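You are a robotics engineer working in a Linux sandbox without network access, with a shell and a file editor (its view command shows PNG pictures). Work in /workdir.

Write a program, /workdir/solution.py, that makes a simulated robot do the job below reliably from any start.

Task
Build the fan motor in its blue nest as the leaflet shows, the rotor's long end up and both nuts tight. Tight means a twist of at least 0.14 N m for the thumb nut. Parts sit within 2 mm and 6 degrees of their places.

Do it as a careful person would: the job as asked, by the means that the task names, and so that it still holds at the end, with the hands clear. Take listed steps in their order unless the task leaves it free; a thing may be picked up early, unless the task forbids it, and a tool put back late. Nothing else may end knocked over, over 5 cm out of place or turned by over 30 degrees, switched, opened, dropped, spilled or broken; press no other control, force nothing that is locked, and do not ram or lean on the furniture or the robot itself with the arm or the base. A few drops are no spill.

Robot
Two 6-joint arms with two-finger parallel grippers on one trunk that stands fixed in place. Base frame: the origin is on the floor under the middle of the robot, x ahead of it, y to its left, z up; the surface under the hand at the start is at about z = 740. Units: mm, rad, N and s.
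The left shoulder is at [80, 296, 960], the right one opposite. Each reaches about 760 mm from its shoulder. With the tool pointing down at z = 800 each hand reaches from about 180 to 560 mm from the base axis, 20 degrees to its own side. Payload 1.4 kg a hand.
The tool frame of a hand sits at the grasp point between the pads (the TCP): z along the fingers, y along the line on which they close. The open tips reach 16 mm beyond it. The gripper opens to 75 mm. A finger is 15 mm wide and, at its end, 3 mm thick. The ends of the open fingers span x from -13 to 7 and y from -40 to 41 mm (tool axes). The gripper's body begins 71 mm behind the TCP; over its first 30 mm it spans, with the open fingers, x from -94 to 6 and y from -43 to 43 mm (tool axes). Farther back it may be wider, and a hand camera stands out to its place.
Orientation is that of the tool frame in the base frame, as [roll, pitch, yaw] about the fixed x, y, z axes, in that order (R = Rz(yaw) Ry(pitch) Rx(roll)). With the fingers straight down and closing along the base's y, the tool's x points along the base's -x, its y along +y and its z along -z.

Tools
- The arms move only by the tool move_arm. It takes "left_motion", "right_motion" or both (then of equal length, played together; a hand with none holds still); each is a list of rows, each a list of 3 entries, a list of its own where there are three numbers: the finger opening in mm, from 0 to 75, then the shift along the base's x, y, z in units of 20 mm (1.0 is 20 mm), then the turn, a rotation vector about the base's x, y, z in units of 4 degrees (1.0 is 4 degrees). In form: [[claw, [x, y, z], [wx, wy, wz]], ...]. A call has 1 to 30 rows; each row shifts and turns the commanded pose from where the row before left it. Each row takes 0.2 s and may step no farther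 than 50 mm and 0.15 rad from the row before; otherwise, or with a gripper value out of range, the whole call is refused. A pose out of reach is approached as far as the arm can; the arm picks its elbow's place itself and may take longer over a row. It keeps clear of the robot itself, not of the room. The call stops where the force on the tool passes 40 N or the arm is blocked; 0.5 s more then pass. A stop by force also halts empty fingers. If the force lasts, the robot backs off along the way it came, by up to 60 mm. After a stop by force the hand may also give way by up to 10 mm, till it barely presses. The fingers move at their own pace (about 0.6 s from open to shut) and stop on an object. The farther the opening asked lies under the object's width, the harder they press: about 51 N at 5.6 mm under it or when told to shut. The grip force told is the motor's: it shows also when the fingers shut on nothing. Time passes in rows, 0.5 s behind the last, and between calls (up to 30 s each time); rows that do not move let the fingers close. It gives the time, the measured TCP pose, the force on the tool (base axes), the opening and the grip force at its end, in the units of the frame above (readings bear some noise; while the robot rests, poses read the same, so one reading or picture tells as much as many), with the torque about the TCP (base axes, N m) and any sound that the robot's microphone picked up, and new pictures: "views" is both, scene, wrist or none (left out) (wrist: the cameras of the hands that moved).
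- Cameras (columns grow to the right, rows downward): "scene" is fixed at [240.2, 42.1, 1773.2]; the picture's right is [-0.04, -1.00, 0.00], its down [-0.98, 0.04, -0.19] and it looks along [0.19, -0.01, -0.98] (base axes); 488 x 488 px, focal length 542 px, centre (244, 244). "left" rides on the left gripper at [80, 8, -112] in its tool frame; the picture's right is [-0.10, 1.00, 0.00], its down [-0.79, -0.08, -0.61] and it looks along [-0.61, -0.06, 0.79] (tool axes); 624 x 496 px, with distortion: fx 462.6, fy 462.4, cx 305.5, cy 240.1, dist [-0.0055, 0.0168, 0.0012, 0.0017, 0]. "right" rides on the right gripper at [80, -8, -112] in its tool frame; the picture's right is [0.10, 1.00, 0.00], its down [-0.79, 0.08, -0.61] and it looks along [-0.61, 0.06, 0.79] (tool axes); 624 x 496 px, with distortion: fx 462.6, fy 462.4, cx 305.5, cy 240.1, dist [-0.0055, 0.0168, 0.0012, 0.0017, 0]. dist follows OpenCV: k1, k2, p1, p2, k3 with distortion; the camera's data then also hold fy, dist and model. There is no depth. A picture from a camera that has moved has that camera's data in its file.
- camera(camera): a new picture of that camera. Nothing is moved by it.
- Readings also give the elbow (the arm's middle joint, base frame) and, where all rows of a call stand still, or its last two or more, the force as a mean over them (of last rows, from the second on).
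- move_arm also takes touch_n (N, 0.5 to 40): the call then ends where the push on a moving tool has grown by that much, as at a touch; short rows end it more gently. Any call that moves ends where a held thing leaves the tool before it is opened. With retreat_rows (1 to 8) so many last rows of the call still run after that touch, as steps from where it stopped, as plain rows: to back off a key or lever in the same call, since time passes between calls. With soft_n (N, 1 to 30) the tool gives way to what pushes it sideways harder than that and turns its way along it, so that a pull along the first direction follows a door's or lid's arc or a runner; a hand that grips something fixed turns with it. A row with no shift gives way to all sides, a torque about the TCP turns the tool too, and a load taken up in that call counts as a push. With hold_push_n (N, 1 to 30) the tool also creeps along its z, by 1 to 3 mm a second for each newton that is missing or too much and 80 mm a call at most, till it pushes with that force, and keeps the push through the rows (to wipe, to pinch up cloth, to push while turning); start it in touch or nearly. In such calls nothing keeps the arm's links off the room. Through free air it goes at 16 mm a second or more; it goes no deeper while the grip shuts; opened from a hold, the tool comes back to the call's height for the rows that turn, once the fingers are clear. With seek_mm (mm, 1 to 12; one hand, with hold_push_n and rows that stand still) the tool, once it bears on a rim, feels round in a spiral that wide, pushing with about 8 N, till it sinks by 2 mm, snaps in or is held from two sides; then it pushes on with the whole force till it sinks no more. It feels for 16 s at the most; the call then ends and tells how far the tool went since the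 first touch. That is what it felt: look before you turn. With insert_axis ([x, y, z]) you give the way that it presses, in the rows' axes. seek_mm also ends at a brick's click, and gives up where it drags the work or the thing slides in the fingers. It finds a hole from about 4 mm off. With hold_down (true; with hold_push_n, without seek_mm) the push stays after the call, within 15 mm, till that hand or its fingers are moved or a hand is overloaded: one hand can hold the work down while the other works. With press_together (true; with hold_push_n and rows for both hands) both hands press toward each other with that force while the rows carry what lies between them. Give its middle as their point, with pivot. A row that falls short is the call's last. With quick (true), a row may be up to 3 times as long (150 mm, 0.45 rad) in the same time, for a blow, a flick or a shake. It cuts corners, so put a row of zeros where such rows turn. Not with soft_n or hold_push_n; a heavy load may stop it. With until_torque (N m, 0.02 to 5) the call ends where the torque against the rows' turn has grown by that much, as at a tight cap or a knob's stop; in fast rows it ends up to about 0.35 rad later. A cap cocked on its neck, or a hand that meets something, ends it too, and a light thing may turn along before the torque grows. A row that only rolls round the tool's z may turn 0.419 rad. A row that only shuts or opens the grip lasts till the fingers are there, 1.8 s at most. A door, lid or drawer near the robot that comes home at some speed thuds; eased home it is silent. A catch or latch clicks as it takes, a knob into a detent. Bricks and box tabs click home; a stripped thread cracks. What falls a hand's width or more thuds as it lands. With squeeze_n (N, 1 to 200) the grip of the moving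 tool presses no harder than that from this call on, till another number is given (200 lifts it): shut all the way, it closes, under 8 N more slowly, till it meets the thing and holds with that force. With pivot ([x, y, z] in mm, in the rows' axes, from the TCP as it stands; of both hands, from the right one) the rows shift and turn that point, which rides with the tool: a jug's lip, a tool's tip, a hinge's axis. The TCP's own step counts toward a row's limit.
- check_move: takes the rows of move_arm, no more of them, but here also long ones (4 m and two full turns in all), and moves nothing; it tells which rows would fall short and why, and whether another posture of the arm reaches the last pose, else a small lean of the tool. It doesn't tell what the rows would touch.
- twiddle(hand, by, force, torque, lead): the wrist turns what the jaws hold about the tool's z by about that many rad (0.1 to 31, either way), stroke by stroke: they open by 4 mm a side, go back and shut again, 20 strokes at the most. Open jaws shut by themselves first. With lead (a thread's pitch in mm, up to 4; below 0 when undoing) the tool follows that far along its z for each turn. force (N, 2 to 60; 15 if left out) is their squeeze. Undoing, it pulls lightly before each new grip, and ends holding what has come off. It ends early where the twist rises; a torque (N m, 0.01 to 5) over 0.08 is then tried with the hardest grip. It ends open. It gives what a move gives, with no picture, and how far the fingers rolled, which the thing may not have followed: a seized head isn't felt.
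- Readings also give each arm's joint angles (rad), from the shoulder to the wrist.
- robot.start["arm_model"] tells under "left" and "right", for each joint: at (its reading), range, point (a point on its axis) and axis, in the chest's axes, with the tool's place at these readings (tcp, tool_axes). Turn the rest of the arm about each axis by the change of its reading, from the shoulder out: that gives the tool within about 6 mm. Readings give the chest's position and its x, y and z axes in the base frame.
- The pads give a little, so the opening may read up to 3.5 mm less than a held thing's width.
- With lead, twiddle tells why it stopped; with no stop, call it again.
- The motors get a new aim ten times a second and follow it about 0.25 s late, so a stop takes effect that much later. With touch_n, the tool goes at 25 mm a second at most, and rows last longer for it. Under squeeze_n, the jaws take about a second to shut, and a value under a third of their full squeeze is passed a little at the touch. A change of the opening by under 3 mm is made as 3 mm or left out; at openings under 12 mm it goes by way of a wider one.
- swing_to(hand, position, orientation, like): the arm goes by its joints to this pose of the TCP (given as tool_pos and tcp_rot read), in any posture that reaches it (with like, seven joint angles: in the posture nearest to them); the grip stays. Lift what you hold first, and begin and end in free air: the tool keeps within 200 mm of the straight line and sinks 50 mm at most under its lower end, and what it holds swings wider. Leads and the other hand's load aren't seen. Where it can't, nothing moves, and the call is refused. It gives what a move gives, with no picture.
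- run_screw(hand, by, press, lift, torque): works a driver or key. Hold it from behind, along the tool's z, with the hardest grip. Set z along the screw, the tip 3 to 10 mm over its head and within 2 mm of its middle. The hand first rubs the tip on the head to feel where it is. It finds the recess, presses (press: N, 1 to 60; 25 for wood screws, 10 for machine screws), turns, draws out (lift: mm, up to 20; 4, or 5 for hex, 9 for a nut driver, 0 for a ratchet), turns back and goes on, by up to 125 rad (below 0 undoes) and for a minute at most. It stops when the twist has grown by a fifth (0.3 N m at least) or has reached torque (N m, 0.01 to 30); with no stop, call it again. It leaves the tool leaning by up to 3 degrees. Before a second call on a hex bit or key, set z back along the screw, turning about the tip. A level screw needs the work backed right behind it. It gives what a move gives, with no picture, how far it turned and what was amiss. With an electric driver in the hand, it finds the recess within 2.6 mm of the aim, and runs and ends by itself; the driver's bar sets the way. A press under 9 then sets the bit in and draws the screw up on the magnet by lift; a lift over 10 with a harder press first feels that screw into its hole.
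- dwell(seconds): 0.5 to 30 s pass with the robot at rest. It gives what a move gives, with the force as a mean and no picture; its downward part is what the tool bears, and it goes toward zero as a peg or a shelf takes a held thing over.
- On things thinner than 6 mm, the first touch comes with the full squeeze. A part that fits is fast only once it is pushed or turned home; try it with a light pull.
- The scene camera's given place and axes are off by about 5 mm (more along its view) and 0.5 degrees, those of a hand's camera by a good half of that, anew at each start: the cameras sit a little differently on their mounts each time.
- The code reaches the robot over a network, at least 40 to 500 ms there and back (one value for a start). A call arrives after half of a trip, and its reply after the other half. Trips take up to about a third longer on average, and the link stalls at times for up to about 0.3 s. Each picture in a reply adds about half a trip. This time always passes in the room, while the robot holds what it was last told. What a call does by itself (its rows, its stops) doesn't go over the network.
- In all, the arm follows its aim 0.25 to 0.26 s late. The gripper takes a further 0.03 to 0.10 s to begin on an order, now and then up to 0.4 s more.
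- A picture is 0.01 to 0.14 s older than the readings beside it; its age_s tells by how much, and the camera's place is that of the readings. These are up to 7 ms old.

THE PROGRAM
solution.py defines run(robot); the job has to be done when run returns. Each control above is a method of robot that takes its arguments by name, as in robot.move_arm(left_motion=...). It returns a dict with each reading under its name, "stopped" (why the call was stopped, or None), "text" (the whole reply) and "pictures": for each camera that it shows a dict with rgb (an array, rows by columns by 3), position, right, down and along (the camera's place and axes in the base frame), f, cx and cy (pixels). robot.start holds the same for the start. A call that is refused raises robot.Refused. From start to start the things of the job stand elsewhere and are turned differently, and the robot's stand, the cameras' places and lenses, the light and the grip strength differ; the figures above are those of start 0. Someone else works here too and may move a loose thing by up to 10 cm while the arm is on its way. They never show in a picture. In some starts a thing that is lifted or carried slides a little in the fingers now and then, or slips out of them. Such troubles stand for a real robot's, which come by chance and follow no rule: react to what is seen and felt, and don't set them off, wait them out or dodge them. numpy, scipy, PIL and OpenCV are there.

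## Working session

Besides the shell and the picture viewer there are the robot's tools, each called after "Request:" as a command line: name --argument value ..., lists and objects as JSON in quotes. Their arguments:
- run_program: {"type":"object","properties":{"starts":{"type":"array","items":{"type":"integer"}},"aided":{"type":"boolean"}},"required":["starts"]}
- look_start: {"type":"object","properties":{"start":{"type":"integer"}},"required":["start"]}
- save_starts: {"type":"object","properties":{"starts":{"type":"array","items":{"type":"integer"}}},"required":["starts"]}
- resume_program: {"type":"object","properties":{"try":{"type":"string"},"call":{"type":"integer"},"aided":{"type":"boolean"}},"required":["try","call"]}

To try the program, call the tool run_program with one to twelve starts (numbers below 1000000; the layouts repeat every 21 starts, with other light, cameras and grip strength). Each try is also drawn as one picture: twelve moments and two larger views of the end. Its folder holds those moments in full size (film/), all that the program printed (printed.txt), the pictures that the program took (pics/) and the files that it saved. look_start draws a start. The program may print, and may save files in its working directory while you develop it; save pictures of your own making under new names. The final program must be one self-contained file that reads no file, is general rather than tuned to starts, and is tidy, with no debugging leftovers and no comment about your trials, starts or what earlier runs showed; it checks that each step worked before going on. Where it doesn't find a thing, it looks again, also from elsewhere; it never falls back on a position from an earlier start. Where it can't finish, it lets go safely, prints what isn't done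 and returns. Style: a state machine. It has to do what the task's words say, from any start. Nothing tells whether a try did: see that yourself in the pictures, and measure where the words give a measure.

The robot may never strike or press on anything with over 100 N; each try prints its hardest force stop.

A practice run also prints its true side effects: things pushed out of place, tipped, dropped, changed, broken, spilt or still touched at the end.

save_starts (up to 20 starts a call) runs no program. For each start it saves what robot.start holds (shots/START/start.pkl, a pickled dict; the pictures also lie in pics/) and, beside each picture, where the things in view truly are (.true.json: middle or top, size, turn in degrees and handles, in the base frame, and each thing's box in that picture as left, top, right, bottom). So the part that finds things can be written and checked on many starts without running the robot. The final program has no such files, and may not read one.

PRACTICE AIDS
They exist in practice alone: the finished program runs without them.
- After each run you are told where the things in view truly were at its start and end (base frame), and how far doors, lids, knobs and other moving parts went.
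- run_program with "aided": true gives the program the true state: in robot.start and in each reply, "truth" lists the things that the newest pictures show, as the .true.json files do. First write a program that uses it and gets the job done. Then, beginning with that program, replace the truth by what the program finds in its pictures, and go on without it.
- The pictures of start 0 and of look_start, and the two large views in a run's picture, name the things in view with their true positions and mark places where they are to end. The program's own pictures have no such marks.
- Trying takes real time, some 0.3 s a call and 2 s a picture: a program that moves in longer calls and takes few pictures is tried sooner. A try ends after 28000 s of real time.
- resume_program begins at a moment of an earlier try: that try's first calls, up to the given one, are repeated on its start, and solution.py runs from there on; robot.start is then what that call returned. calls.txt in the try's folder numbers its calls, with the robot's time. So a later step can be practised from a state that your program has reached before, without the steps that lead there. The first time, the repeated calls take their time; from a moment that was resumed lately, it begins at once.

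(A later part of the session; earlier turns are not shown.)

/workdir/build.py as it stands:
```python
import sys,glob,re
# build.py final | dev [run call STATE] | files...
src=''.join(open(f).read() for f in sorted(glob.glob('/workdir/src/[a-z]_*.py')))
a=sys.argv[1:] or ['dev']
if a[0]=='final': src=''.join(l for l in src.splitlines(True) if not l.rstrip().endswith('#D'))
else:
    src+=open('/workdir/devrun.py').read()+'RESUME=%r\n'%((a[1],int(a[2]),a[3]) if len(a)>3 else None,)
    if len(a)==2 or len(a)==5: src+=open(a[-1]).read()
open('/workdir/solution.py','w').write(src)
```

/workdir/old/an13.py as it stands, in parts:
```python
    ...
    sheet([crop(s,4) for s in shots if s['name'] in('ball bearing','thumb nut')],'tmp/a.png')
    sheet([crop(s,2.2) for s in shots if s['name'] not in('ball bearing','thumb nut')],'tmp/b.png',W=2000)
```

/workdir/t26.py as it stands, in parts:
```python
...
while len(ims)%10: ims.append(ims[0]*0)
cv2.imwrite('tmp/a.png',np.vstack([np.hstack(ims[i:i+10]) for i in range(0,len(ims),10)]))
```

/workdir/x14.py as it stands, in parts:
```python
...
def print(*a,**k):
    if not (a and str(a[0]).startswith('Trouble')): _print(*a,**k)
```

```bash
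cd /workdir && cat src/f_survey.py
```

```text
# ---------------------------------------------------------------------------------------------
# Finding things on the bench by their colours
# ---------------------------------------------------------------------------------------------

CELL = 2.0
GRID_CORNER = np.array([200.0, -640.0])
GRID_SIZE = (310, 660)  # cells along x (columns) and y (rows)


def ramp(values, low, high):
    return np.clip((values - low) / (high - low), 0, 1).astype(np.float32)


def tints(view):
    """For each colour of note, how much each pixel has it; all are judged against the green mat."""
    logs = np.log(view.rgb + 10)
    red, blue, light = logs[..., 0] - logs[..., 1], logs[..., 2] - logs[..., 1], logs.mean(2)
    green = (red < -0.25) & (blue < 0.1)
    if green.sum() < 200:
        raise Trouble("the mat is not in view")
    red, blue, light = (channel - np.median(channel[green]) for channel in (red, blue, light))
    warm = ramp(red, 0.2, 0.36)
    return {"mat": (1 - warm) * ramp(np.abs(blue), 0.34, 0.2),
            "blue": ramp(blue - 0.4 * red, 0.3, 0.42),
            "grey": warm * ramp(red, 0.85, 0.7) * ramp(blue, -0.1, 0.0) * ramp(light, -0.45, -0.2),
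            "alloy": warm * ramp(red, 0.85, 0.7) * ramp(blue, 0.11, 0.16) * ramp(light, -0.45, -0.2),
            "brass": warm * ramp(red, 1.05, 0.9) * ramp(blue, 0.05, -0.1),
            "copper": ramp(red, 0.7, 0.9) * ramp(blue, 0.05, -0.15),
            "red": ramp(red, 0.58, 0.72) * ramp(blue, -0.15, 0.0),
            "dark": ramp(light, -0.25, -0.5)}


def from_above(view, image, height):
    """The image laid out on the grid, right for what lies `height` above the bench."""
    cells = np.array([[CELL, 0, GRID_CORNER[0]], [0, CELL, GRID_CORNER[1]], [0, 0, BENCH + height], [0, 0, 1]])
    lens = np.array([[view.focal[0], 0, view.centre[0]], [0, view.focal[1], view.centre[1]], [0, 0, 1]])
    mapping = lens @ (inverse(view.camera) @ cells)[:3]
    flat = cv2.warpPerspective(image, mapping, GRID_SIZE, flags=cv2.INTER_LINEAR | cv2.WARP_INVERSE_MAP)
    columns, rows = np.meshgrid(*map(np.arange, GRID_SIZE), sparse=True)
    return flat * (mapping[2, 0] * columns + mapping[2, 1] * rows + mapping[2, 2] > 0)


def on_bench(cells):
    """The places of cells that are given as (column, row)."""
    cells = np.asarray(cells, float)
    return np.concatenate([GRID_CORNER + CELL * cells, np.full_like(cells[..., :1], BENCH)], -1)


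def cells_of(points):
    return np.rint((points[:, :2] - GRID_CORNER) / CELL).astype(np.int32)


def blue_patch(view):
    """The rough pose of the nest, up to quarter turns, or None if it does not show whole."""
    blue = (from_above(view, tints(view)["blue"], 12) > 0.5).astype(np.uint8)
    blue = cv2.morphologyEx(cv2.morphologyEx(blue, cv2.MORPH_OPEN, np.ones((2, 2))), cv2.MORPH_CLOSE, np.ones((9, 9)))
    outlines = cv2.findContours(blue, cv2.RETR_EXTERNAL, cv2.CHAIN_APPROX_NONE)[0]
    if not outlines:
        return None
    middle, size, angle = cv2.minAreaRect(max(outlines, key=lambda line: cv2.contourArea(cv2.convexHull(line))))
    whole = 68 < min(size) * CELL and 95 < max(size) * CELL < 190
    return upright(on_bench(middle), angle * DEG) if whole else None


def clear_of_robot(view, body, spheres):
    """1 for the pixels that show neither this gripper nor the other arm."""
    clear = np.ones(view.rgb.shape[:2], np.uint8)
    shape, place = body
    for solid in shape.solids:
        corners = view.project(apply(place, solid.corners))
        cv2.fillConvexPoly(clear, cv2.convexHull(np.clip(corners, -5000, 5000).astype(np.int32)), 0)
    for *centre, radius in spheres:
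        depth = apply(inverse(view.camera), centre)[2]
        if depth > radius:
            cv2.circle(clear, tuple(map(int, view.project(centre))), int(view.focal[0] * radius / depth), 0, -1)
    return cv2.erode(clear, np.ones((9, 9))).astype(np.float32)


def ring_mean(image, inner, outer):
    steps = np.arange(-int(outer / CELL), int(outer / CELL) + 1) * CELL
    radius = np.hypot(*np.meshgrid(steps, steps))
    ring = ((radius >= inner) & (radius <= outer)).astype(np.float32)
    return cv2.filter2D(image, -1, ring / ring.sum(), borderType=cv2.BORDER_CONSTANT)


def likely_places(view, colours, clear, kind):
    """The places on the bench at which the picture has all the signs of a kind, the best first."""
    seen = from_above(view, clear, kind.face)
    score, valid = 0, True
    for colour, inner, outer, share in kind.signs:
        shown = ring_mean(seen, inner, outer)
        mean = ring_mean(from_above(view, colours[colour] * clear, kind.face), inner, outer) / (shown + 1e-3)
        valid = valid & (mean > share) & (shown > (0.45 if colour == "mat" else 0.75))
        score = score + mean * (0.4 if colour == "mat" else 1)
    score, places = (score * valid).astype(np.float32), []
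    while score.max() > 0 and len(places) < 5:
        cell = cv2.minMaxLoc(score)[3]
        places.append(on_bench(cell))
        cv2.circle(score, cell, int(1.5 * kind.radius / CELL), 0, -1)
    return places


class Part:
    """A part on the bench; `merit` tells how well it was seen."""

    def __init__(self, kind, place, merit, charted=None):
        self.kind = kind
        self.place = place
        self.merit = merit
        self.charted = charted or self

    @property
    def foot(self):
        return self.place[:3, 3]

    def grips(self):
        """The part once for each way in which it can be taken."""
        kinds = (LONG_END, FALLEN, CROSSWISE) if self.kind is FALLEN else (self.kind,)
        return [Part(kind, self.place @ self.kind.lie @ inverse(kind.lie), self.merit, self) for kind in kinds]

    def excludes(self, other):
        too_near = np.linalg.norm(other.foot - self.foot) < 0.7 * (self.kind.radius + other.kind.radius) + 4
        return too_near or self.kind.is_stray and other.kind.is_stray


def sighting(view, kind, foot, reach, others):
    """The part of this kind that the picture shows near `foot`, or None."""
    start = view.search(kind.shape, kind.turns(foot), reach, others)[0]
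    start[:3, 3] = view.on_level(view.project(start[:3, 3]), BENCH)
    fit = view.fit(kind.shape, start, uncertainty([4, 4, 0.1], [0.1, 0.1, 4 if kind.facets else 0.1]), others)
    if not fit.good(0.68, 50):
        return None
    unseen = (400 - fit.count) * (kind is FALLEN)  # with an end hidden, it may lie either way round
    return Part(kind, fit.place, fit.agreement - (np.linalg.norm(foot - view.eye) + unseen) / 1000)


class Chart:
    """What a round of pictures showed of the bench: the parts, and where else the mat is not bare."""

    CLUTTER_HEIGHT = 22.0
    SPINDLES = Shape([Prism(13, (0, 112)), *(Prism(10, (0, 92), centre) for centre in STUDS)])

    def __init__(self, nest, fixed):
        self.nest = nest
        self.fixed = fixed
        self.parts = []
        self.sights = []
        self.bare = np.zeros(GRID_SIZE[::-1], bool)
        self.room = np.full(GRID_SIZE[::-1], 1000.0)

    def of_kind(self, *kinds):
        return [part for part in self.parts if part.kind in kinds]

    def add(self, view, kinds, body, spheres):
        colours, clear = tints(view), clear_of_robot(view, body, spheres)
        seen = from_above(view, clear, 0) > 0.9
        self.bare |= seen & (from_above(view, colours["mat"], 0) > 0.5)
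        self.sights.append((view.eye, seen))
        for kind in kinds:
            for foot in likely_places(view, colours, clear, kind):
                taken = [part.foot for part in self.parts if part.kind.square and part.kind.radius > kind.radius]
                on_stack = hidden(foot[None] + kind.face * UP, view.eye, [(self.SPINDLES, self.nest)])[0]
                if not on_stack and all(np.linalg.norm(foot - other) > 40 for other in [self.nest[:3, 3], *taken]):
                    self.enter(sighting(view, kind, foot, 10 if kind.is_stray else 4, [body, *self.fixed]))
        self.map_clutter()

    def enter(self, part):
        if part and all(other.merit < part.merit for other in self.parts if part.excludes(other)):
            self.parts = [other for other in self.parts if not part.excludes(other)] + [part]

    def revise(self, nut, view, others):
        """Only a close picture tells surely how a nut lies. Returns whether that is otherwise than charted."""
        foot = view.locate(nut.kind.shape, nut.place, 50, others)[0][:3, 3]
        found = [part for kind in (NUT, *STRAYS[NUT]) if (part := sighting(view, kind, foot, 14, others))]
        trace("  lies", [(p.kind.name, round(p.merit, 2), round(yaw_of(p.place) / DEG)) for p in found])  #D
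        best = max(found, key=lambda part: part.merit, default=nut)
        if best.kind is nut.kind and abs(wrap(yaw_of(best.place) - yaw_of(nut.place), math.pi)) < 12 * DEG:
            return False
        self.parts[self.parts.index(nut)] = best
        return True

    def map_clutter(self):
        """Finds what covers the mat without being a known thing, and each cell's distance from it."""
        posts = [(self.nest[:3, 3], 72, 18), (self.nest[:3, 3], 42, 103),
                 *((part.foot, part.kind.radius, part.kind.height) for part in self.parts)]
        ring = np.array([level(angle) for angle in np.arange(0, 2 * math.pi, 0.4)])
        clutter = np.zeros_like(self.bare)
        for eye, seen in self.sights:
            shown = seen.astype(np.uint8)
            for foot, radius, height in posts:
                rim = foot + (radius + 7) * ring
                cast = eye + (rim + height * UP - eye) * (eye[2] - BENCH) / (eye[2] - BENCH - height)
                cv2.fillConvexPoly(shown, cv2.convexHull(cells_of(np.vstack([rim, cast]))), 0)
            clutter |= shown > 0
        clutter = cv2.morphologyEx((clutter & ~self.bare).astype(np.uint8), cv2.MORPH_OPEN, np.ones((4, 4)))
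        self.room = cv2.distanceTransform(1 - clutter, cv2.DIST_L2, 3).clip(0, 500) * CELL

    def clearance(self, points, but=None):
        """How far the points keep from everything on the bench outside the nest."""
        columns, rows = np.clip(cells_of(points), 0, np.array(GRID_SIZE) - 1).T
        heights = points[:, 2] - BENCH
        gap = np.maximum(self.room[rows, columns], heights - self.CLUTTER_HEIGHT).min()
        for part in self.parts:
            if part is not but:
                gap = min(gap, part.kind.bounds.distance(points - part.foot))
        return gap
```

```bash
cd /workdir && python build.py final && python lint.py; cp solution.py final_096.py; wc -l solution.py; grep -n -E "trace|record\(|truth|pickle|#D" solution.py; awk 'length>120' solution.py | wc -l
```

```text
2409 lines ['enter', 'open']
unknown attrs {'equations', 'lru_cache', 'Refused', 'start', 'headings', 'move_arm'}
undefined self top
2408 solution.py
0
```

Request:
run_program --starts '[209,210,211,212,213,214,215,216,217,218,219,220]'

```text
start 209: the program ran to its end; ended at 1316 s after 676 calls; force stops 0; side effects: none; picture: runs/096_start209/film.png
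truly, at the start (base frame, mm): ball bearing middle [493.0, 203.0, 743.0], turned 95.0 degrees; ball bearing middle [628.0, -71.0, 743.0], turned -60.0 degrees; wound stator middle [426.0, 108.0, 758.0], turned 106.0 degrees; rotor middle [467.0, -257.0, 786.0], turned 167.0 degrees; front motor bracket middle [331.0, -95.0, 752.0], turned -158.0 degrees; thumb nut middle [440.0, -58.0, 746.0], turned -146.0 degrees; thumb nut middle [641.0, -196.0, 746.0], turned -170.0 degrees; rear motor bracket middle [535.0, -10.0, 783.0], turned -90.0 degrees
truly, at the end (base frame, mm): wound stator middle [535.0, -10.0, 780.0], turned 89.0 degrees; rotor middle [535.0, -10.0, 796.0], turned -167.0 degrees; front motor bracket middle [535.0, -10.0, 802.0], turned 179.0 degrees; thumb nut middle [558.0, -34.0, 816.0], turned 179.0 degrees; thumb nut middle [512.0, 13.0, 816.0], turned -144.0 degrees; rear motor bracket middle [535.0, -10.0, 783.0], turned -91.0 degrees
Trouble: something holds the right hand up.
The first nut holds a twist of 0.21 N m.
The second nut holds a twist of 0.30 N m.
The motor is built and both nuts are tight.

start 210: the program ran to its end; ended at 1258 s after 621 calls; force stops 0; side effects: none; picture: runs/096_start210/film.png
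truly, at the start (base frame, mm): ball bearing middle [375.0, 290.0, 743.0], turned 59.0 degrees; ball bearing middle [471.0, 242.0, 743.0], turned 153.0 degrees; wound stator middle [564.0, 305.0, 758.0], turned -24.0 degrees; rotor middle [667.0, 159.0, 786.0], turned -28.0 degrees; front motor bracket middle [454.0, -231.0, 752.0], turned 71.0 degrees; thumb nut middle [640.0, 85.0, 746.0], turned -143.0 degrees; thumb nut middle [513.0, -36.0, 746.0], turned 20.0 degrees; rear motor bracket middle [535.0, 90.0, 783.0], turned -90.0 degrees
truly, at the end (base frame, mm): wound stator middle [534.0, 90.0, 780.0], turned -1.0 degrees; rotor middle [534.0, 90.0, 796.0], turned -37.0 degrees; front motor bracket middle [534.0, 90.0, 802.0], turned 179.0 degrees; thumb nut middle [512.0, 114.0, 816.0], turned -176.0 degrees; thumb nut middle [558.0, 66.0, 816.0], turned 2.0 degrees
The first nut holds a twist of 0.23 N m.
The second nut holds a twist of 0.23 N m.
The motor is built and both nuts are tight.

start 211: the program ran to its end; ended at 1212 s after 619 calls; force stops 0; side effects: none; picture: runs/096_start211/film.png
truly, at the start (base frame, mm): ball bearing middle [447.0, 117.0, 743.0], turned 10.0 degrees; ball bearing middle [554.0, 414.0, 743.0], turned 34.0 degrees; wound stator middle [650.0, 172.0, 758.0], turned -180.0 degrees; rotor middle [419.0, 237.0, 786.0], turned -60.0 degrees; front motor bracket middle [553.0, -96.0, 752.0], turned 109.0 degrees; thumb nut middle [331.0, 111.0, 746.0], turned -154.0 degrees; thumb nut middle [543.0, -180.0, 746.0], turned -48.0 degrees; rear motor bracket middle [535.0, 190.0, 783.0], turned -90.0 degrees
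truly, at the end (base frame, mm): wound stator middle [535.0, 189.0, 780.0], turned 179.0 degrees; rotor middle [535.0, 190.0, 796.0], turned -65.0 degrees; front motor bracket middle [535.0, 190.0, 802.0], turned 179.0 degrees; thumb nut middle [558.0, 166.0, 816.0], turned -164.0 degrees; thumb nut middle [512.0, 214.0, 816.0], turned -35.0 degrees; rear motor bracket middle [535.0, 190.0, 783.0], turned -91.0 degrees
The first nut holds a twist of 0.26 N m.
The second nut holds a twist of 0.29 N m.
The motor is built and both nuts are tight.

start 212: the program ran to its end; ended at 1470 s after 649 calls; force stops 0; side effects: none; picture: runs/096_start212/film.png
truly, at the start (base frame, mm): ball bearing middle [653.0, -1.0, 743.0], turned -92.0 degrees; ball bearing middle [451.0, 244.0, 743.0], turned 97.0 degrees; wound stator middle [550.0, 179.0, 758.0], turned 141.0 degrees; rotor middle [651.0, 152.0, 786.0], turned 0.0 degrees; front motor bracket middle [400.0, -45.0, 752.0], turned 44.0 degrees; thumb nut middle [461.0, 170.0, 746.0], turned -140.0 degrees; thumb nut middle [542.0, -231.0, 746.0], turned 5.0 degrees; rear motor bracket middle [535.0, 40.0, 783.0], turned -90.0 degrees
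truly, at the end (base frame, mm): wound stator middle [535.0, 40.0, 780.0], turned 180.0 degrees; rotor middle [535.0, 40.0, 796.0], turned -16.0 degrees; front motor bracket middle [535.0, 40.0, 802.0], turned 90.0 degrees; thumb nut middle [558.0, 16.0, 816.0], turned 164.0 degrees; thumb nut middle [512.0, 64.0, 816.0], turned -8.0 degrees
Trouble: the stator is no longer where it was.
The first nut holds a twist of 0.22 N m.
The second nut holds a twist of 0.21 N m.
The motor is built and both nuts are tight.

start 213: the program ran to its end; ended at 1400 s after 595 calls; force stops 0; side effects: none; picture: runs/096_start213/film.png
truly, at the start (base frame, mm): ball bearing middle [472.0, 294.0, 743.0], turned -137.0 degrees; ball bearing middle [496.0, -4.0, 743.0], turned 70.0 degrees; wound stator middle [631.0, 168.0, 758.0], turned -161.0 degrees; rotor middle [515.0, -62.0, 786.0], turned -133.0 degrees; front motor bracket middle [390.0, -64.0, 752.0], turned 76.0 degrees; thumb nut middle [582.0, 289.0, 746.0], turned -27.0 degrees; thumb nut middle [424.0, 184.0, 746.0], turned -149.0 degrees
truly, at the end (base frame, mm): wound stator middle [535.0, 140.0, 780.0], turned 179.0 degrees; rotor middle [535.0, 140.0, 796.0], turned -121.0 degrees; front motor bracket middle [535.0, 140.0, 802.0], turned 89.0 degrees; thumb nut middle [558.0, 116.0, 816.0], turned -90.0 degrees; thumb nut middle [512.0, 164.0, 816.0], turned 168.0 degrees; rear motor bracket middle [535.0, 140.0, 783.0], turned -91.0 degrees
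The first nut holds a twist of 0.27 N m.
The second nut holds a twist of 0.34 N m.
The motor is built and both nuts are tight.

start 214: the program ran to its end; ended at 1497 s after 667 calls; force stops 0; side effects: none; picture: runs/096_start214/film.png
truly, at the start (base frame, mm): ball bearing middle [394.0, -120.0, 743.0], turned -128.0 degrees; ball bearing middle [458.0, 155.0, 743.0], turned -105.0 degrees; wound stator middle [564.0, 141.0, 758.0], turned 31.0 degrees; rotor middle [668.0, 31.0, 786.0], turned 56.0 degrees; front motor bracket middle [362.0, -219.0, 752.0], turned 57.0 degrees; thumb nut middle [449.0, -50.0, 746.0], turned -62.0 degrees; thumb nut middle [336.0, -56.0, 746.0], turned -129.0 degrees; rear motor bracket middle [535.0, -10.0, 783.0], turned -90.0 degrees
truly, at the end (base frame, mm): wound stator middle [534.0, -10.0, 780.0], turned -1.0 degrees; rotor middle [535.0, -10.0, 796.0], turned 37.0 degrees; front motor bracket middle [535.0, -10.0, 802.0], turned -1.0 degrees; thumb nut middle [512.0, 14.0, 816.0], turned -96.0 degrees; thumb nut middle [558.0, -34.0, 816.0], turned -178.0 degrees; rear motor bracket middle [535.0, -10.0, 783.0], turned -91.0 degrees
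Trouble: stopped in row 5 (left hand): the held thing left the tool; the commanded pose is now the measured one.
The first nut holds a twist of 0.26 N m.
The second nut holds a twist of 0.25 N m.
The motor is built and both nuts are tight.

start 215: the program ran to its end; ended at 1326 s after 692 calls; force stops 0; side effects: none; picture: runs/096_start215/film.png
truly, at the start (base frame, mm): ball bearing middle [431.0, -84.0, 743.0], turned 134.0 degrees; ball bearing middle [648.0, 218.0, 743.0], turned 31.0 degrees; wound stator middle [393.0, 3.0, 758.0], turned -178.0 degrees; rotor middle [619.0, 61.0, 786.0], turned 45.0 degrees; front motor bracket middle [424.0, -304.0, 752.0], turned -109.0 degrees; thumb nut middle [655.0, -30.0, 746.0], turned -157.0 degrees; thumb nut middle [518.0, -383.0, 746.0], turned 24.0 degrees; rear motor bracket middle [535.0, -10.0, 783.0], turned -90.0 degrees
truly, at the end (base frame, mm): wound stator middle [535.0, -11.0, 780.0], turned 179.0 degrees; rotor middle [535.0, -10.0, 796.0], turned 38.0 degrees; front motor bracket middle [535.0, -10.0, 802.0], turned -91.0 degrees; thumb nut middle [512.0, 13.0, 816.0], turned -178.0 degrees; thumb nut middle [558.0, -34.0, 816.0], turned 21.0 degrees; rear motor bracket middle [535.0, -10.0, 783.0], turned -91.0 degrees
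Trouble: the stator is no longer where it was.
The first nut holds a twist of 0.27 N m.
Trouble: the fingers do not get round the thumb nut.
The second nut holds a twist of 0.29 N m.
The motor is built and both nuts are tight.

start 216: the program ran to its end; ended at 1490 s after 721 calls; force stops 0; side effects: none; picture: runs/096_start216/film.png
truly, at the start (base frame, mm): ball bearing middle [424.0, -34.0, 743.0], turned -44.0 degrees; ball bearing middle [519.0, 102.0, 743.0], turned 67.0 degrees; wound stator middle [565.0, 215.0, 758.0], turned -113.0 degrees; rotor middle [461.0, 23.0, 786.0], turned -98.0 degrees; front motor bracket middle [548.0, -287.0, 752.0], turned -144.0 degrees; thumb nut middle [431.0, 91.0, 746.0], turned -148.0 degrees; thumb nut middle [600.0, 130.0, 746.0], turned 106.0 degrees; rear motor bracket middle [585.0, -10.0, 783.0], turned -90.0 degrees
truly, at the end (base frame, mm): wound stator middle [585.0, -10.0, 780.0], turned -91.0 degrees; rotor middle [585.0, -10.0, 796.0], turned -107.0 degrees; front motor bracket middle [585.0, -10.0, 802.0], turned 179.0 degrees; thumb nut middle [608.0, -34.0, 816.0], turned 142.0 degrees; thumb nut middle [562.0, 13.0, 816.0], turned 41.0 degrees; rear motor bracket middle [585.0, -10.0, 783.0], turned -91.0 degrees
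The first nut holds a twist of 0.28 N m.
The second nut holds a twist of 0.29 N m.
The motor is built and both nuts are tight.

start 217: the program ran to its end; ended at 1330 s after 661 calls; force stops 0; side effects: none; picture: runs/096_start217/film.png
truly, at the start (base frame, mm): ball bearing middle [628.0, -36.0, 743.0], turned 79.0 degrees; ball bearing middle [508.0, 285.0, 743.0], turned 90.0 degrees; wound stator middle [552.0, 144.0, 758.0], turned 84.0 degrees; rotor middle [653.0, -165.0, 786.0], turned -140.0 degrees; front motor bracket middle [458.0, -261.0, 752.0], turned 138.0 degrees; thumb nut middle [485.0, 122.0, 746.0], turned -124.0 degrees; thumb nut middle [435.0, -109.0, 746.0], turned 109.0 degrees
truly, at the end (base frame, mm): wound stator middle [535.0, -10.0, 780.0], turned 90.0 degrees; rotor middle [535.0, -10.0, 796.0], turned -115.0 degrees; front motor bracket middle [534.0, -10.0, 802.0], turned 89.0 degrees; thumb nut middle [512.0, 14.0, 816.0], turned 150.0 degrees; thumb nut middle [558.0, -34.0, 816.0], turned 45.0 degrees; rear motor bracket middle [535.0, -10.0, 783.0], turned -91.0 degrees
Trouble: the bearing is no longer where it was.
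The first nut holds a twist of 0.21 N m.
The second nut holds a twist of 0.50 N m.
The motor is built and both nuts are tight.

start 218: the program ran to its end; ended at 1315 s after 684 calls; force stops 0; side effects: none; picture: runs/096_start218/film.png
truly, at the start (base frame, mm): ball bearing middle [688.0, 43.0, 743.0], turned -108.0 degrees; ball bearing middle [368.0, 77.0, 743.0], turned 169.0 degrees; wound stator middle [531.0, 164.0, 758.0], turned 123.0 degrees; rotor middle [414.0, 21.0, 786.0], turned 66.0 degrees; front motor bracket middle [426.0, -86.0, 752.0], turned -178.0 degrees; thumb nut middle [465.0, 79.0, 746.0], turned 5.0 degrees; thumb nut middle [368.0, -227.0, 746.0], turned -146.0 degrees; rear motor bracket middle [535.0, -10.0, 783.0], turned -90.0 degrees
truly, at the end (base frame, mm): wound stator middle [535.0, -11.0, 780.0], turned 179.0 degrees; rotor middle [535.0, -10.0, 796.0], turned 45.0 degrees; front motor bracket middle [535.0, -10.0, 802.0], turned 89.0 degrees; thumb nut middle [512.0, 14.0, 816.0], turned -50.0 degrees; thumb nut middle [558.0, -34.0, 816.0], turned -167.0 degrees; rear motor bracket middle [535.0, -10.0, 783.0], turned -91.0 degrees
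Trouble: stopped in row 6 (right hand): the held thing left the tool; the commanded pose is now the measured one.
The first nut holds a twist of 0.34 N m.
The second nut holds a twist of 0.24 N m.
The motor is built and both nuts are tight.

start 219: the program ran to its end; ended at 1275 s after 641 calls; force stops 0; side effects: none; picture: runs/096_start219/film.png
truly, at the start (base frame, mm): ball bearing middle [436.0, 452.0, 743.0], turned 1.0 degrees; ball bearing middle [483.0, 100.0, 743.0], turned 41.0 degrees; wound stator middle [662.0, 44.0, 758.0], turned 40.0 degrees; rotor middle [470.0, 44.0, 786.0], turned -138.0 degrees; front motor bracket middle [371.0, 148.0, 752.0], turned -74.0 degrees; thumb nut middle [579.0, 288.0, 746.0], turned -91.0 degrees; thumb nut middle [662.0, -103.0, 746.0], turned 128.0 degrees; rear motor bracket middle [535.0, 190.0, 783.0], turned -90.0 degrees
truly, at the end (base frame, mm): wound stator middle [536.0, 189.0, 780.0], turned 89.0 degrees; rotor middle [535.0, 190.0, 796.0], turned -122.0 degrees; front motor bracket middle [535.0, 190.0, 802.0], turned -91.0 degrees; thumb nut middle [558.0, 166.0, 816.0], turned -158.0 degrees; thumb nut middle [512.0, 214.0, 816.0], turned 156.0 degrees; rear motor bracket middle [535.0, 190.0, 783.0], turned -91.0 degrees
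Trouble: the thumb nut is no longer where it was.
The first nut holds a twist of 0.33 N m.
The second nut holds a twist of 0.21 N m.
The motor is built and both nuts are tight.

start 220: the program ran to its end; ended at 1500 s after 613 calls; force stops 0; side effects: none; picture: runs/096_start220/film.png
truly, at the start (base frame, mm): ball bearing middle [447.0, 14.0, 743.0], turned -66.0 degrees; ball bearing middle [522.0, 347.0, 743.0], turned 114.0 degrees; wound stator middle [660.0, 298.0, 758.0], turned 90.0 degrees; rotor middle [377.0, 37.0, 786.0], turned -85.0 degrees; front motor bracket middle [386.0, 133.0, 752.0], turned 27.0 degrees; thumb nut middle [391.0, 314.0, 746.0], turned 116.0 degrees; thumb nut middle [504.0, -53.0, 746.0], turned 100.0 degrees; rear motor bracket middle [535.0, 190.0, 783.0], turned -90.0 degrees
truly, at the end (base frame, mm): wound stator middle [535.0, 190.0, 780.0], turned 89.0 degrees; rotor middle [534.0, 190.0, 796.0], turned -38.0 degrees; front motor bracket middle [535.0, 190.0, 802.0], turned -1.0 degrees; thumb nut middle [558.0, 166.0, 816.0], turned 61.0 degrees; thumb nut middle [512.0, 214.0, 816.0], turned 99.0 degrees; rear motor bracket middle [535.0, 190.0, 783.0], turned -91.0 degrees
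Trouble: the rotor has slid in the fingers.
Trouble: stopped in row 5 (left hand): the held thing left the tool; the commanded pose is now the measured one.
The first nut holds a twist of 0.30 N m.
The second nut holds a twist of 0.28 N m.
The motor is built and both nuts are tight.
```

```bash
cd /workdir; ls runs/096_start209/film; python - <<'E'
import cv2,glob,os,numpy as np
ims=[]
for s in range(209,221):
    f=sorted(glob.glob(f'runs/096_start{s}/pics/*.png'),key=lambda f:int(os.path.basename(f).split('_')[0]))[-1]
    im=cv2.imread(f)[::-1,::-1][196:496,170:470].copy()
    cv2.putText(im,str(s),(4,20),0,.7,(0,255,255),2);ims.append(im)
cv2.imwrite('tmp/a.png',np.vstack([np.hstack(ims[:6]),np.hstack(ims[6:])]))
ims=[]
for s in range(209,221):
    im=cv2.imread(f'runs/096_start{s}/film.png');h=im.shape[0]
    im=cv2.resize(im[h-400:,:640],(480,300),interpolation=cv2.INTER_AREA)
    cv2.putText(im,str(s),(4,20),0,.7,(0,255,255),2);ims.append(im)
cv2.imwrite('tmp/b.png',np.vstack([np.hstack(ims[i:i+4]) for i in (0,4,8)]))
E
```

```text
00_0s.png
01_46s.png
02_83s.png
03_132s.png
04_214s.png
05_299s.png
06_460s.png
07_599s.png
08_741s.png
09_915s.png
10_1075s.png
11_1316s.png
```

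View /workdir/tmp/a.png

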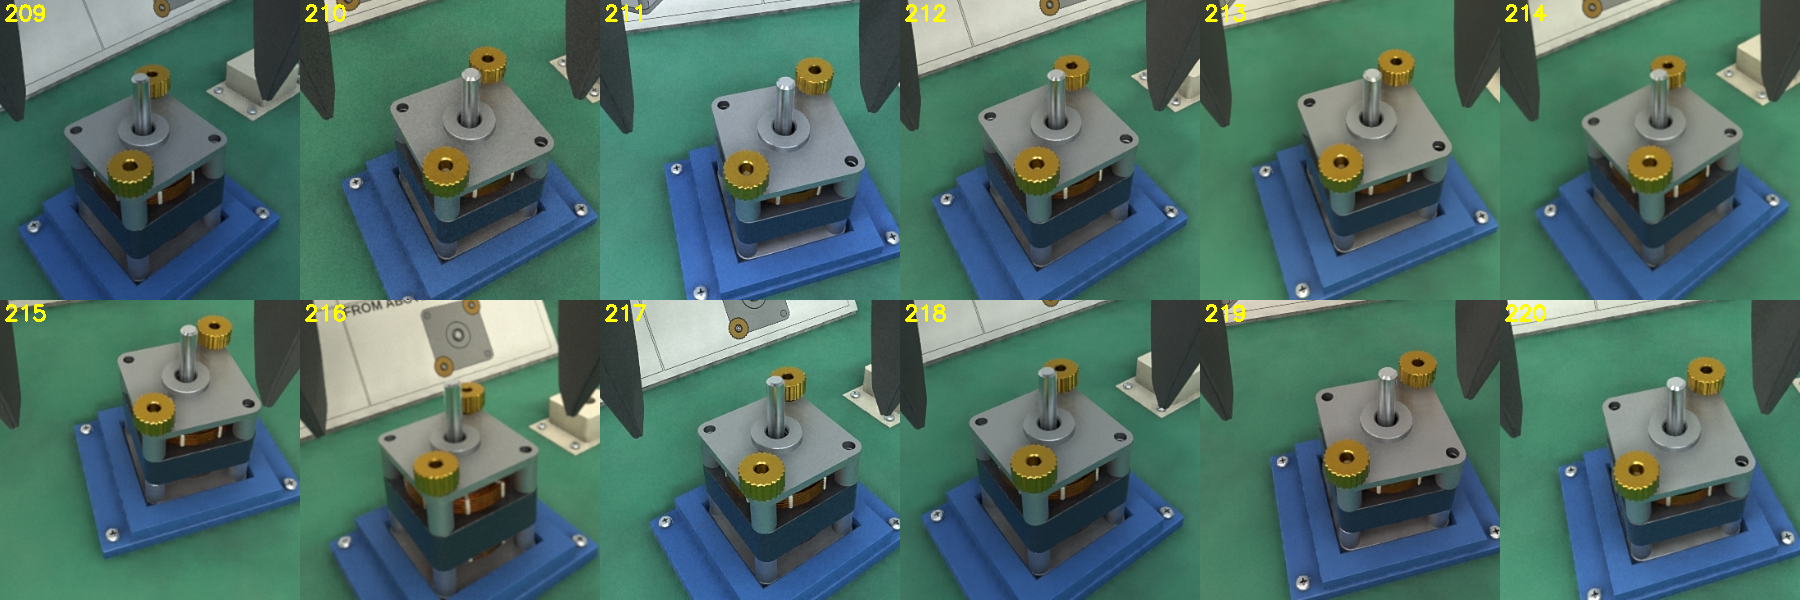

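View /workdir/tmp/b.png

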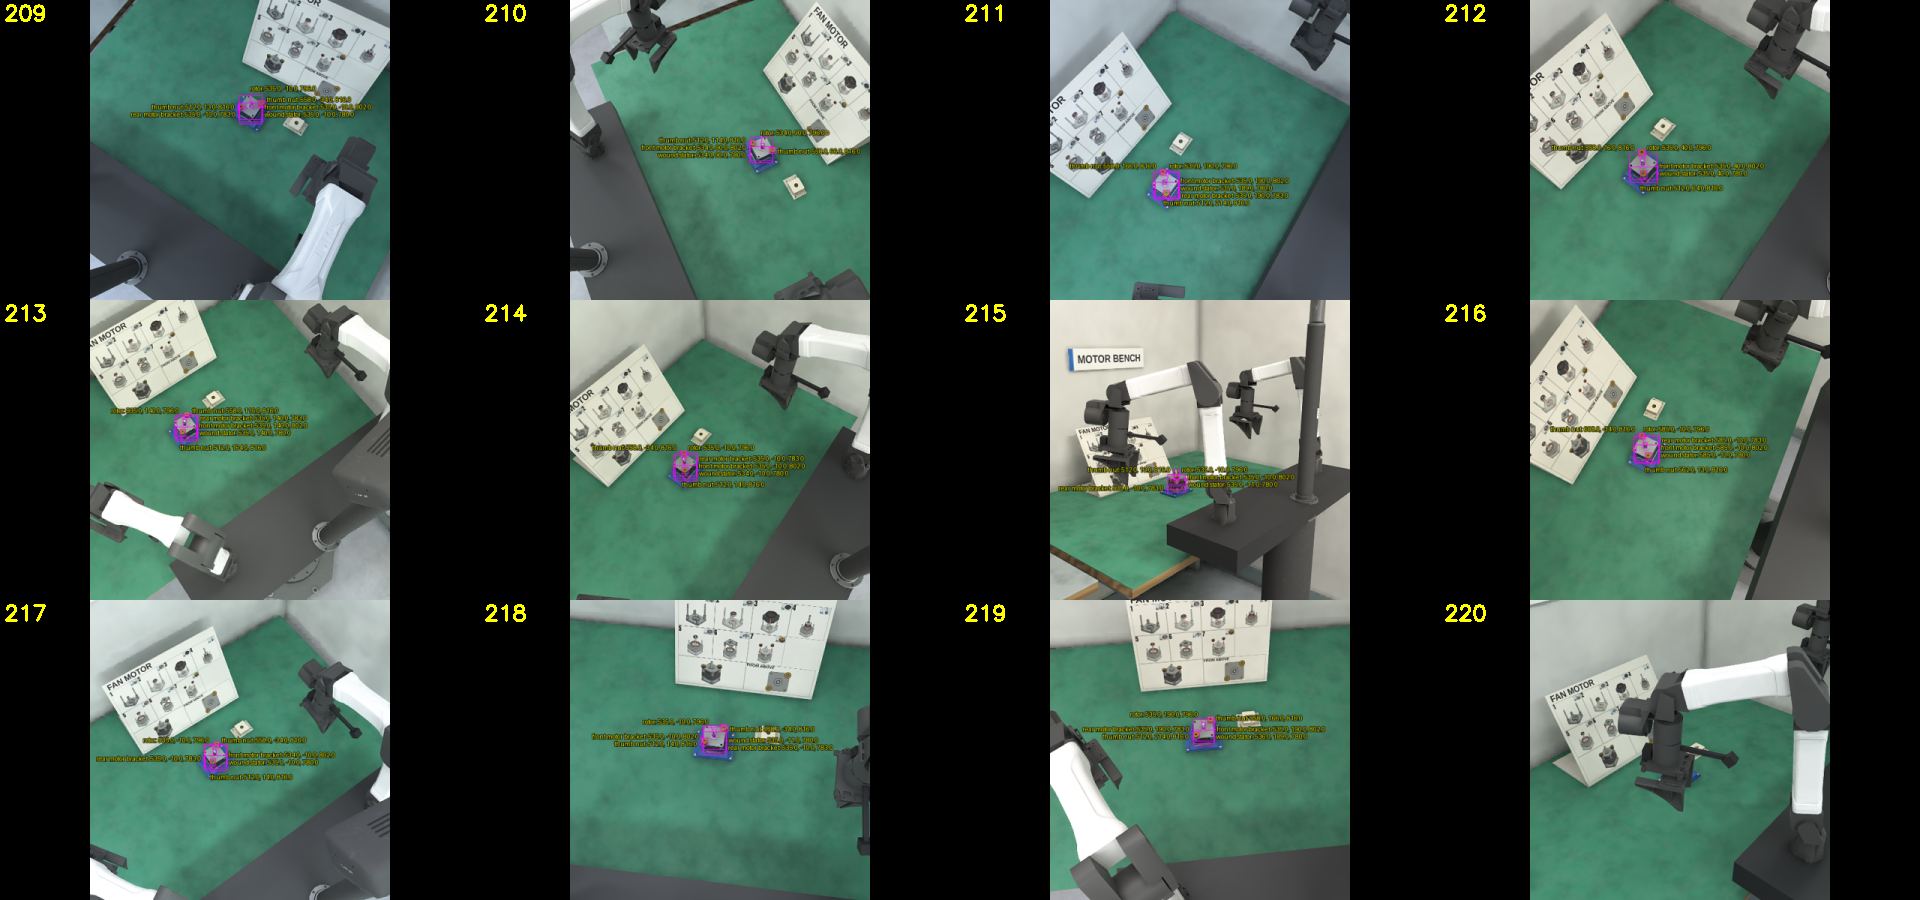

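```bash
cd /workdir && python - <<'E'
import json,glob,os
for s in (209,214,215,218,220):
    out=[]
    for f in sorted(glob.glob(f'/workdir/runs/096_start{s}/pics/*.json')):
        b=os.path.basename(f);n=int(b[:3]);j=json.load(open(f));p=j['position']
        if n<20 or 'scene' in b: continue
        t='S' if p[2]>1050 else f"{n}{b[4]}:{p[2]:.0f}"
        if not(out and out[-1]==t): out.append(t)
    print(s,' '.join(out),'\n')
E
```

```text
209 S 28l:864 30l:828 31l:818 36l:813 39l:813 43l:835 44l:913 46l:887 47l:857 48l:844 50l:838 51l:834 58l:834 67l:835 75l:939 76l:906 77l:851 78l:839 87l:938 S 96r:882 98r:858 99r:836 101r:833 105r:843 106r:921 107r:906 108r:894 110r:884 111r:874 112r:862 113r:852 120r:941 S 129r:922 130r:892 131r:880 133r:878 137r:898 138r:977 139r:945 140r:925 141r:916 143r:911 144r:906 145r:900 146r:892 153r:941 S 161r:857 162r:819 163r:809 169r:805 173r:807 176r:827 177r:922 179r:906 180r:902 181r:905 182r:904 183r:904 186r:906 188r:904 189r:901 190r:902 191r:900 192r:899 193r:900 194r:897 195r:897 197r:896 198r:890 199r:890 200r:884 201r:879 202r:875 203r:870 204r:870 206r:865 207r:861 208r:861 209r:859 216r:936 S 223r:876 225r:855 226r:832 229r:830 232r:852 233r:950 234r:924 235r:920 236r:912 238r:906 239r:905 240r:902 241r:895 242r:882 243r:881 249r:938 S 257r:860 258r:829 259r:818 265r:814 268r:835 269r:937 270r:906 271r:896 272r:890 277r:940 279r:922 280r:895 282r:880 285r:884 292r:884 297r:882 304r:883 310r:882 316r:883 323r:882 329r:881 336r:882 342r:881 349r:882 355r:881 360r:882 366r:880 372r:881 381r:882 387r:881 400r:880 405r:881 411r:881 416r:881 424r:880 429r:881 435r:880 440r:880 446r:880 453r:879 462r:936 464r:910 465r:890 467r:878 470r:882 483r:880 489r:880 497r:879 508r:878 514r:879 520r:878 527r:879 532r:879 538r:880 543r:878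 548r:877 560r:942 S 567r:866 568r:830 569r:817 572r:815 575r:831 576r:934 577r:907 578r:894 579r:890 581r:890 582r:892 583r:890 587r:949 589l:932 590l:907 592l:891 595l:894 605l:893 612l:893 618l:891 624l:893 630l:893 636l:891 641l:891 647l:889 653l:892 659l:891 664l:890 676l:890 681l:890 687l:890 692l:890 697l:890 703l:889 708l:889 714l:887 719l:888 726l:888 737l:961 

214 S 29l:872 31l:841 32l:830 36l:826 40l:844 41l:922 43l:892 44l:865 45l:854 47l:845 48l:842 56l:846 63l:844 71l:943 72l:920 73l:858 75l:846 83l:944 S 93l:872 94l:849 95l:826 98l:823 101l:837 102l:932 106l:941 S 115l:872 116l:850 117l:827 121l:824 124l:838 125l:919 126l:902 128l:893 129l:880 130l:868 131l:856 132l:847 139l:944 S 147l:882 149l:850 150l:840 153l:836 156l:847 157l:929 159l:899 160l:879 161l:872 162l:865 163l:858 164l:852 165l:855 167l:852 173l:945 S 181l:860 183l:828 184l:818 186l:814 189l:834 190l:937 191l:925 192l:919 194l:915 195l:916 196l:914 197l:914 198l:913 199l:911 200l:911 201l:911 203l:910 204l:908 205l:908 206l:900 207l:896 208l:896 209l:886 210l:885 211l:880 213l:872 219l:944 S 227r:879 228r:855 229r:832 231r:830 234r:855 236r:950 237r:926 238r:919 239r:910 240r:902 241r:893 242r:880 249r:944 S 256r:862 257r:830 259r:819 263r:817 266r:840 267r:941 268r:914 269r:899 270r:893 275r:948 277r:919 278r:895 280r:881 283r:885 289r:885 295r:884 303r:884 309r:884 315r:884 321r:884 326r:883 332r:884 339r:883 344r:883 349r:884 355r:884 365r:884 372r:885 377r:884 383r:881 389r:883 395r:883 400r:882 405r:881 411r:882 418r:882 430r:882 435r:882 442r:882 447r:882 455r:881 465r:882 470r:881 475r:882 480r:880 487r:882 493r:880 498r:880 503r:881 509r:880 514r:880 520r:880 526r:881 533r:880 538r:880 544r:880 550r:882 557r:883 570r:945 S 577l:883 578l:849 579l:838 584l:835 587l:855 588l:963 589l:934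 591l:922 592l:915 596l:968 598l:929 599l:904 601l:894 604l:894 610l:894 616l:893 621l:893 626l:893 631l:892 637l:892 642l:892 648l:891 653l:891 666l:892 672l:891 678l:891 684l:890 690l:890 695l:890 701l:889 707l:889 713l:889 719l:889 730l:966 

215 S 28l:865 30l:830 31l:816 37l:815 41l:832 42l:909 43l:883 45l:855 46l:841 47l:835 49l:832 50l:830 57l:832 62l:834 70l:958 71l:906 72l:847 74l:837 82l:960 S 91r:873 95r:938 S 104r:878 105r:866 107r:838 109r:838 112r:850 114r:934 115r:917 116r:911 117r:907 118r:900 120r:892 121r:878 122r:870 123r:859 130r:945 S 139l:910 140l:876 141l:864 143l:861 147l:872 148l:958 149l:930 150l:908 151l:900 152l:894 154l:890 155l:881 156l:873 157l:870 164l:959 S 172l:852 173l:820 174l:809 180l:805 183l:823 184l:926 185l:912 186l:907 187l:907 189l:906 190l:905 191l:904 192l:902 193l:901 194l:901 195l:900 196l:898 198l:898 199l:891 200l:889 201l:879 202l:873 203l:874 204l:870 205l:866 207l:862 213l:955 S 221r:872 222r:856 223r:832 225r:829 229r:849 230r:954 231r:925 232r:920 233r:915 234r:910 235r:910 236r:910 237r:906 239r:906 240r:898 241r:898 242r:887 243r:883 249r:942 S 257r:861 258r:828 259r:816 265r:814 268r:836 269r:937 270r:910 271r:898 272r:892 276r:945 279r:920 280r:892 282r:884 285r:881 292r:881 300r:881 306r:882 313r:880 321r:879 328r:881 334r:880 340r:880 346r:879 353r:880 362r:878 368r:880 373r:880 380r:878 392r:880 397r:879 404r:878 410r:878 415r:879 420r:878 426r:878 431r:877 436r:880 446r:876 456r:879 461r:877 467r:878 478r:877 483r:876 489r:876 503r:875 510r:876 518r:876 525r:877 530r:874 536r:878 543r:879 552r:945 S 559r:839 560r:804 561r:792 564r:789 571r:788 577r:791 580r:787 583r:948 S 591r:837 592r:803 593r:792 598r:789 602r:790 605r:810 606r:914 607r:886 608r:875 609r:869 613r:944 616l:939 617l:911 619l:897 622l:905 627l:902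 641l:901 646l:900 651l:902 656l:901 662l:901 668l:900 673l:899 678l:901 684l:899 697l:900 702l:899 707l:899 712l:898 718l:898 723l:899 728l:897 734l:898 739l:897 746l:899 754l:977 

218 S 28l:862 30l:830 31l:820 35l:815 38l:835 39l:916 41l:886 42l:859 43l:844 45l:838 46l:833 53l:835 57l:835 60l:834 64l:834 72l:942 73l:909 74l:850 76l:840 84l:941 S 93l:870 95l:848 96l:824 98l:821 102l:834 103l:915 104l:905 106l:894 107l:892 108l:892 109l:892 110l:892 114l:895 115l:886 116l:875 117l:865 119l:854 120l:844 127l:944 S 135r:926 137r:891 138r:882 140r:878 143r:897 144r:975 146r:949 147r:928 148r:921 149r:914 150r:908 151r:902 153r:895 159r:943 S 167l:816 169l:782 170l:770 175l:766 179l:768 183l:780 189l:767 S 202r:870 203r:836 204r:828 207r:824 210r:843 212r:946 213r:934 214r:931 215r:931 216r:928 217r:920 218r:910 219r:900 220r:887 221r:882 228r:942 S 236r:868 237r:847 238r:823 240r:821 243r:844 244r:954 248r:943 S 256r:866 257r:845 258r:823 261r:819 264r:840 265r:942 266r:916 267r:911 268r:906 269r:901 270r:892 271r:884 273r:874 274r:871 280r:944 S 288r:860 289r:828 290r:818 292r:814 295r:836 296r:937 297r:908 298r:897 299r:895 301r:890 305r:950 307r:920 308r:895 310r:880 313r:881 320r:882 325r:882 331r:882 337r:882 342r:881 348r:883 357r:881 362r:882 367r:882 373r:881 378r:882 385r:880 391r:881 396r:881 402r:881 407r:880 413r:879 418r:881 423r:881 428r:880 435r:880 441r:881 453r:880 459r:880 464r:880 470r:879 475r:879 481r:880 486r:879 491r:878 499r:880 506r:879 511r:879 516r:879 521r:878 526r:877 532r:879 540r:879 545r:877 550r:878 555r:878 561r:877 566r:880 571r:879 580r:946 S 588l:868 589l:837 590l:827 592l:824 595l:839 596l:947 597l:920 598l:906 599l:901 603l:959 605l:929 606l:902 608l:889 611l:892 620l:893 628l:894 633l:892 639l:892 645l:892 650l:891 656l:890 663l:890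 669l:890 675l:890 687l:890 693l:890 699l:890 705l:890 710l:887 717l:889 723l:887 728l:893 734l:893 745l:955 

220 20r:911 S 30l:882 32l:851 33l:840 36l:838 39l:855 41l:934 42l:904 44l:878 45l:867 46l:858 48l:856 56l:858 63l:861 66l:860 74l:965 76l:930 77l:873 78l:862 87l:963 S 96l:861 98l:842 99l:816 104l:815 107l:826 108l:911 110l:889 111l:878 112l:867 113l:856 115l:846 116l:836 123l:967 S 131l:939 133l:908 134l:898 136l:895 139l:920 145l:919 152l:965 S 160l:941 162l:908 163l:898 165l:894 168l:913 169l:989 171l:962 172l:941 173l:933 174l:927 175l:918 176l:907 177l:906 179l:902 185l:965 S 193l:886 194l:854 195l:844 201l:840 204l:860 205l:961 206l:952 207l:944 209l:939 210l:931 211l:922 212l:909 213l:897 220l:967 S 227l:890 229l:871 230l:848 232l:844 235l:868 239l:964 S 247l:891 249l:870 250l:848 252l:844 255l:863 256l:964 257l:940 258l:934 259l:927 260l:924 262l:918 263l:908 264l:899 265l:893 271l:965 S 279l:885 280l:853 281l:842 285l:838 288l:860 289l:961 291l:934 292l:918 293l:915 298l:972 300l:953 301l:929 303l:917 307l:914 313l:916 319l:915 329l:914 334l:913 341l:914 347l:912 353l:917 361l:914 367l:914 375l:911 381l:912 387l:913 393l:911 399l:912 404l:911 410l:911 416l:911 423l:911 435l:911 441l:910 447l:912 454l:909 461l:911 467l:908 474l:910 481l:910 487l:910 493l:907 499l:907 509l:968 S 516l:873 517l:839 518l:828 524l:826 527l:845 528l:946 529l:919 530l:907 531l:902 532l:901 537l:975 539l:929 540l:903 542l:892 545l:888 551l:890 558l:889 563l:889 568l:888 574l:889 580l:888 585l:888 590l:888 602l:887 610l:887 616l:887 622l:886 627l:887 633l:885 639l:886 644l:886 650l:885 655l:885 662l:886 675l:975 
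```

```bash
cd /workdir && python - <<'E'
import cv2,glob,numpy as np
ims=[]
for s,ns in ((209,(440,446,453,462)),(215,(564,571,577,580)),(214,(101,102)),(218,(244,)),(220,(247,))):
  for n in ns:
    im=cv2.imread(glob.glob(f'runs/096_start{s}/pics/{n:03d}_*.png')[0])[::-1,::-1][190:440,170:480]
    im=cv2.resize(im,None,fx=1.4,fy=1.4,interpolation=cv2.INTER_CUBIC)
    cv2.putText(im,f'{s}:{n}',(6,20),0,.6,(0,255,255));ims.append(im)
cv2.imwrite('tmp/a.png',np.vstack([np.hstack(ims[i:i+4]) for i in (0,4,8)]))
E
```

```text
(no output)
```

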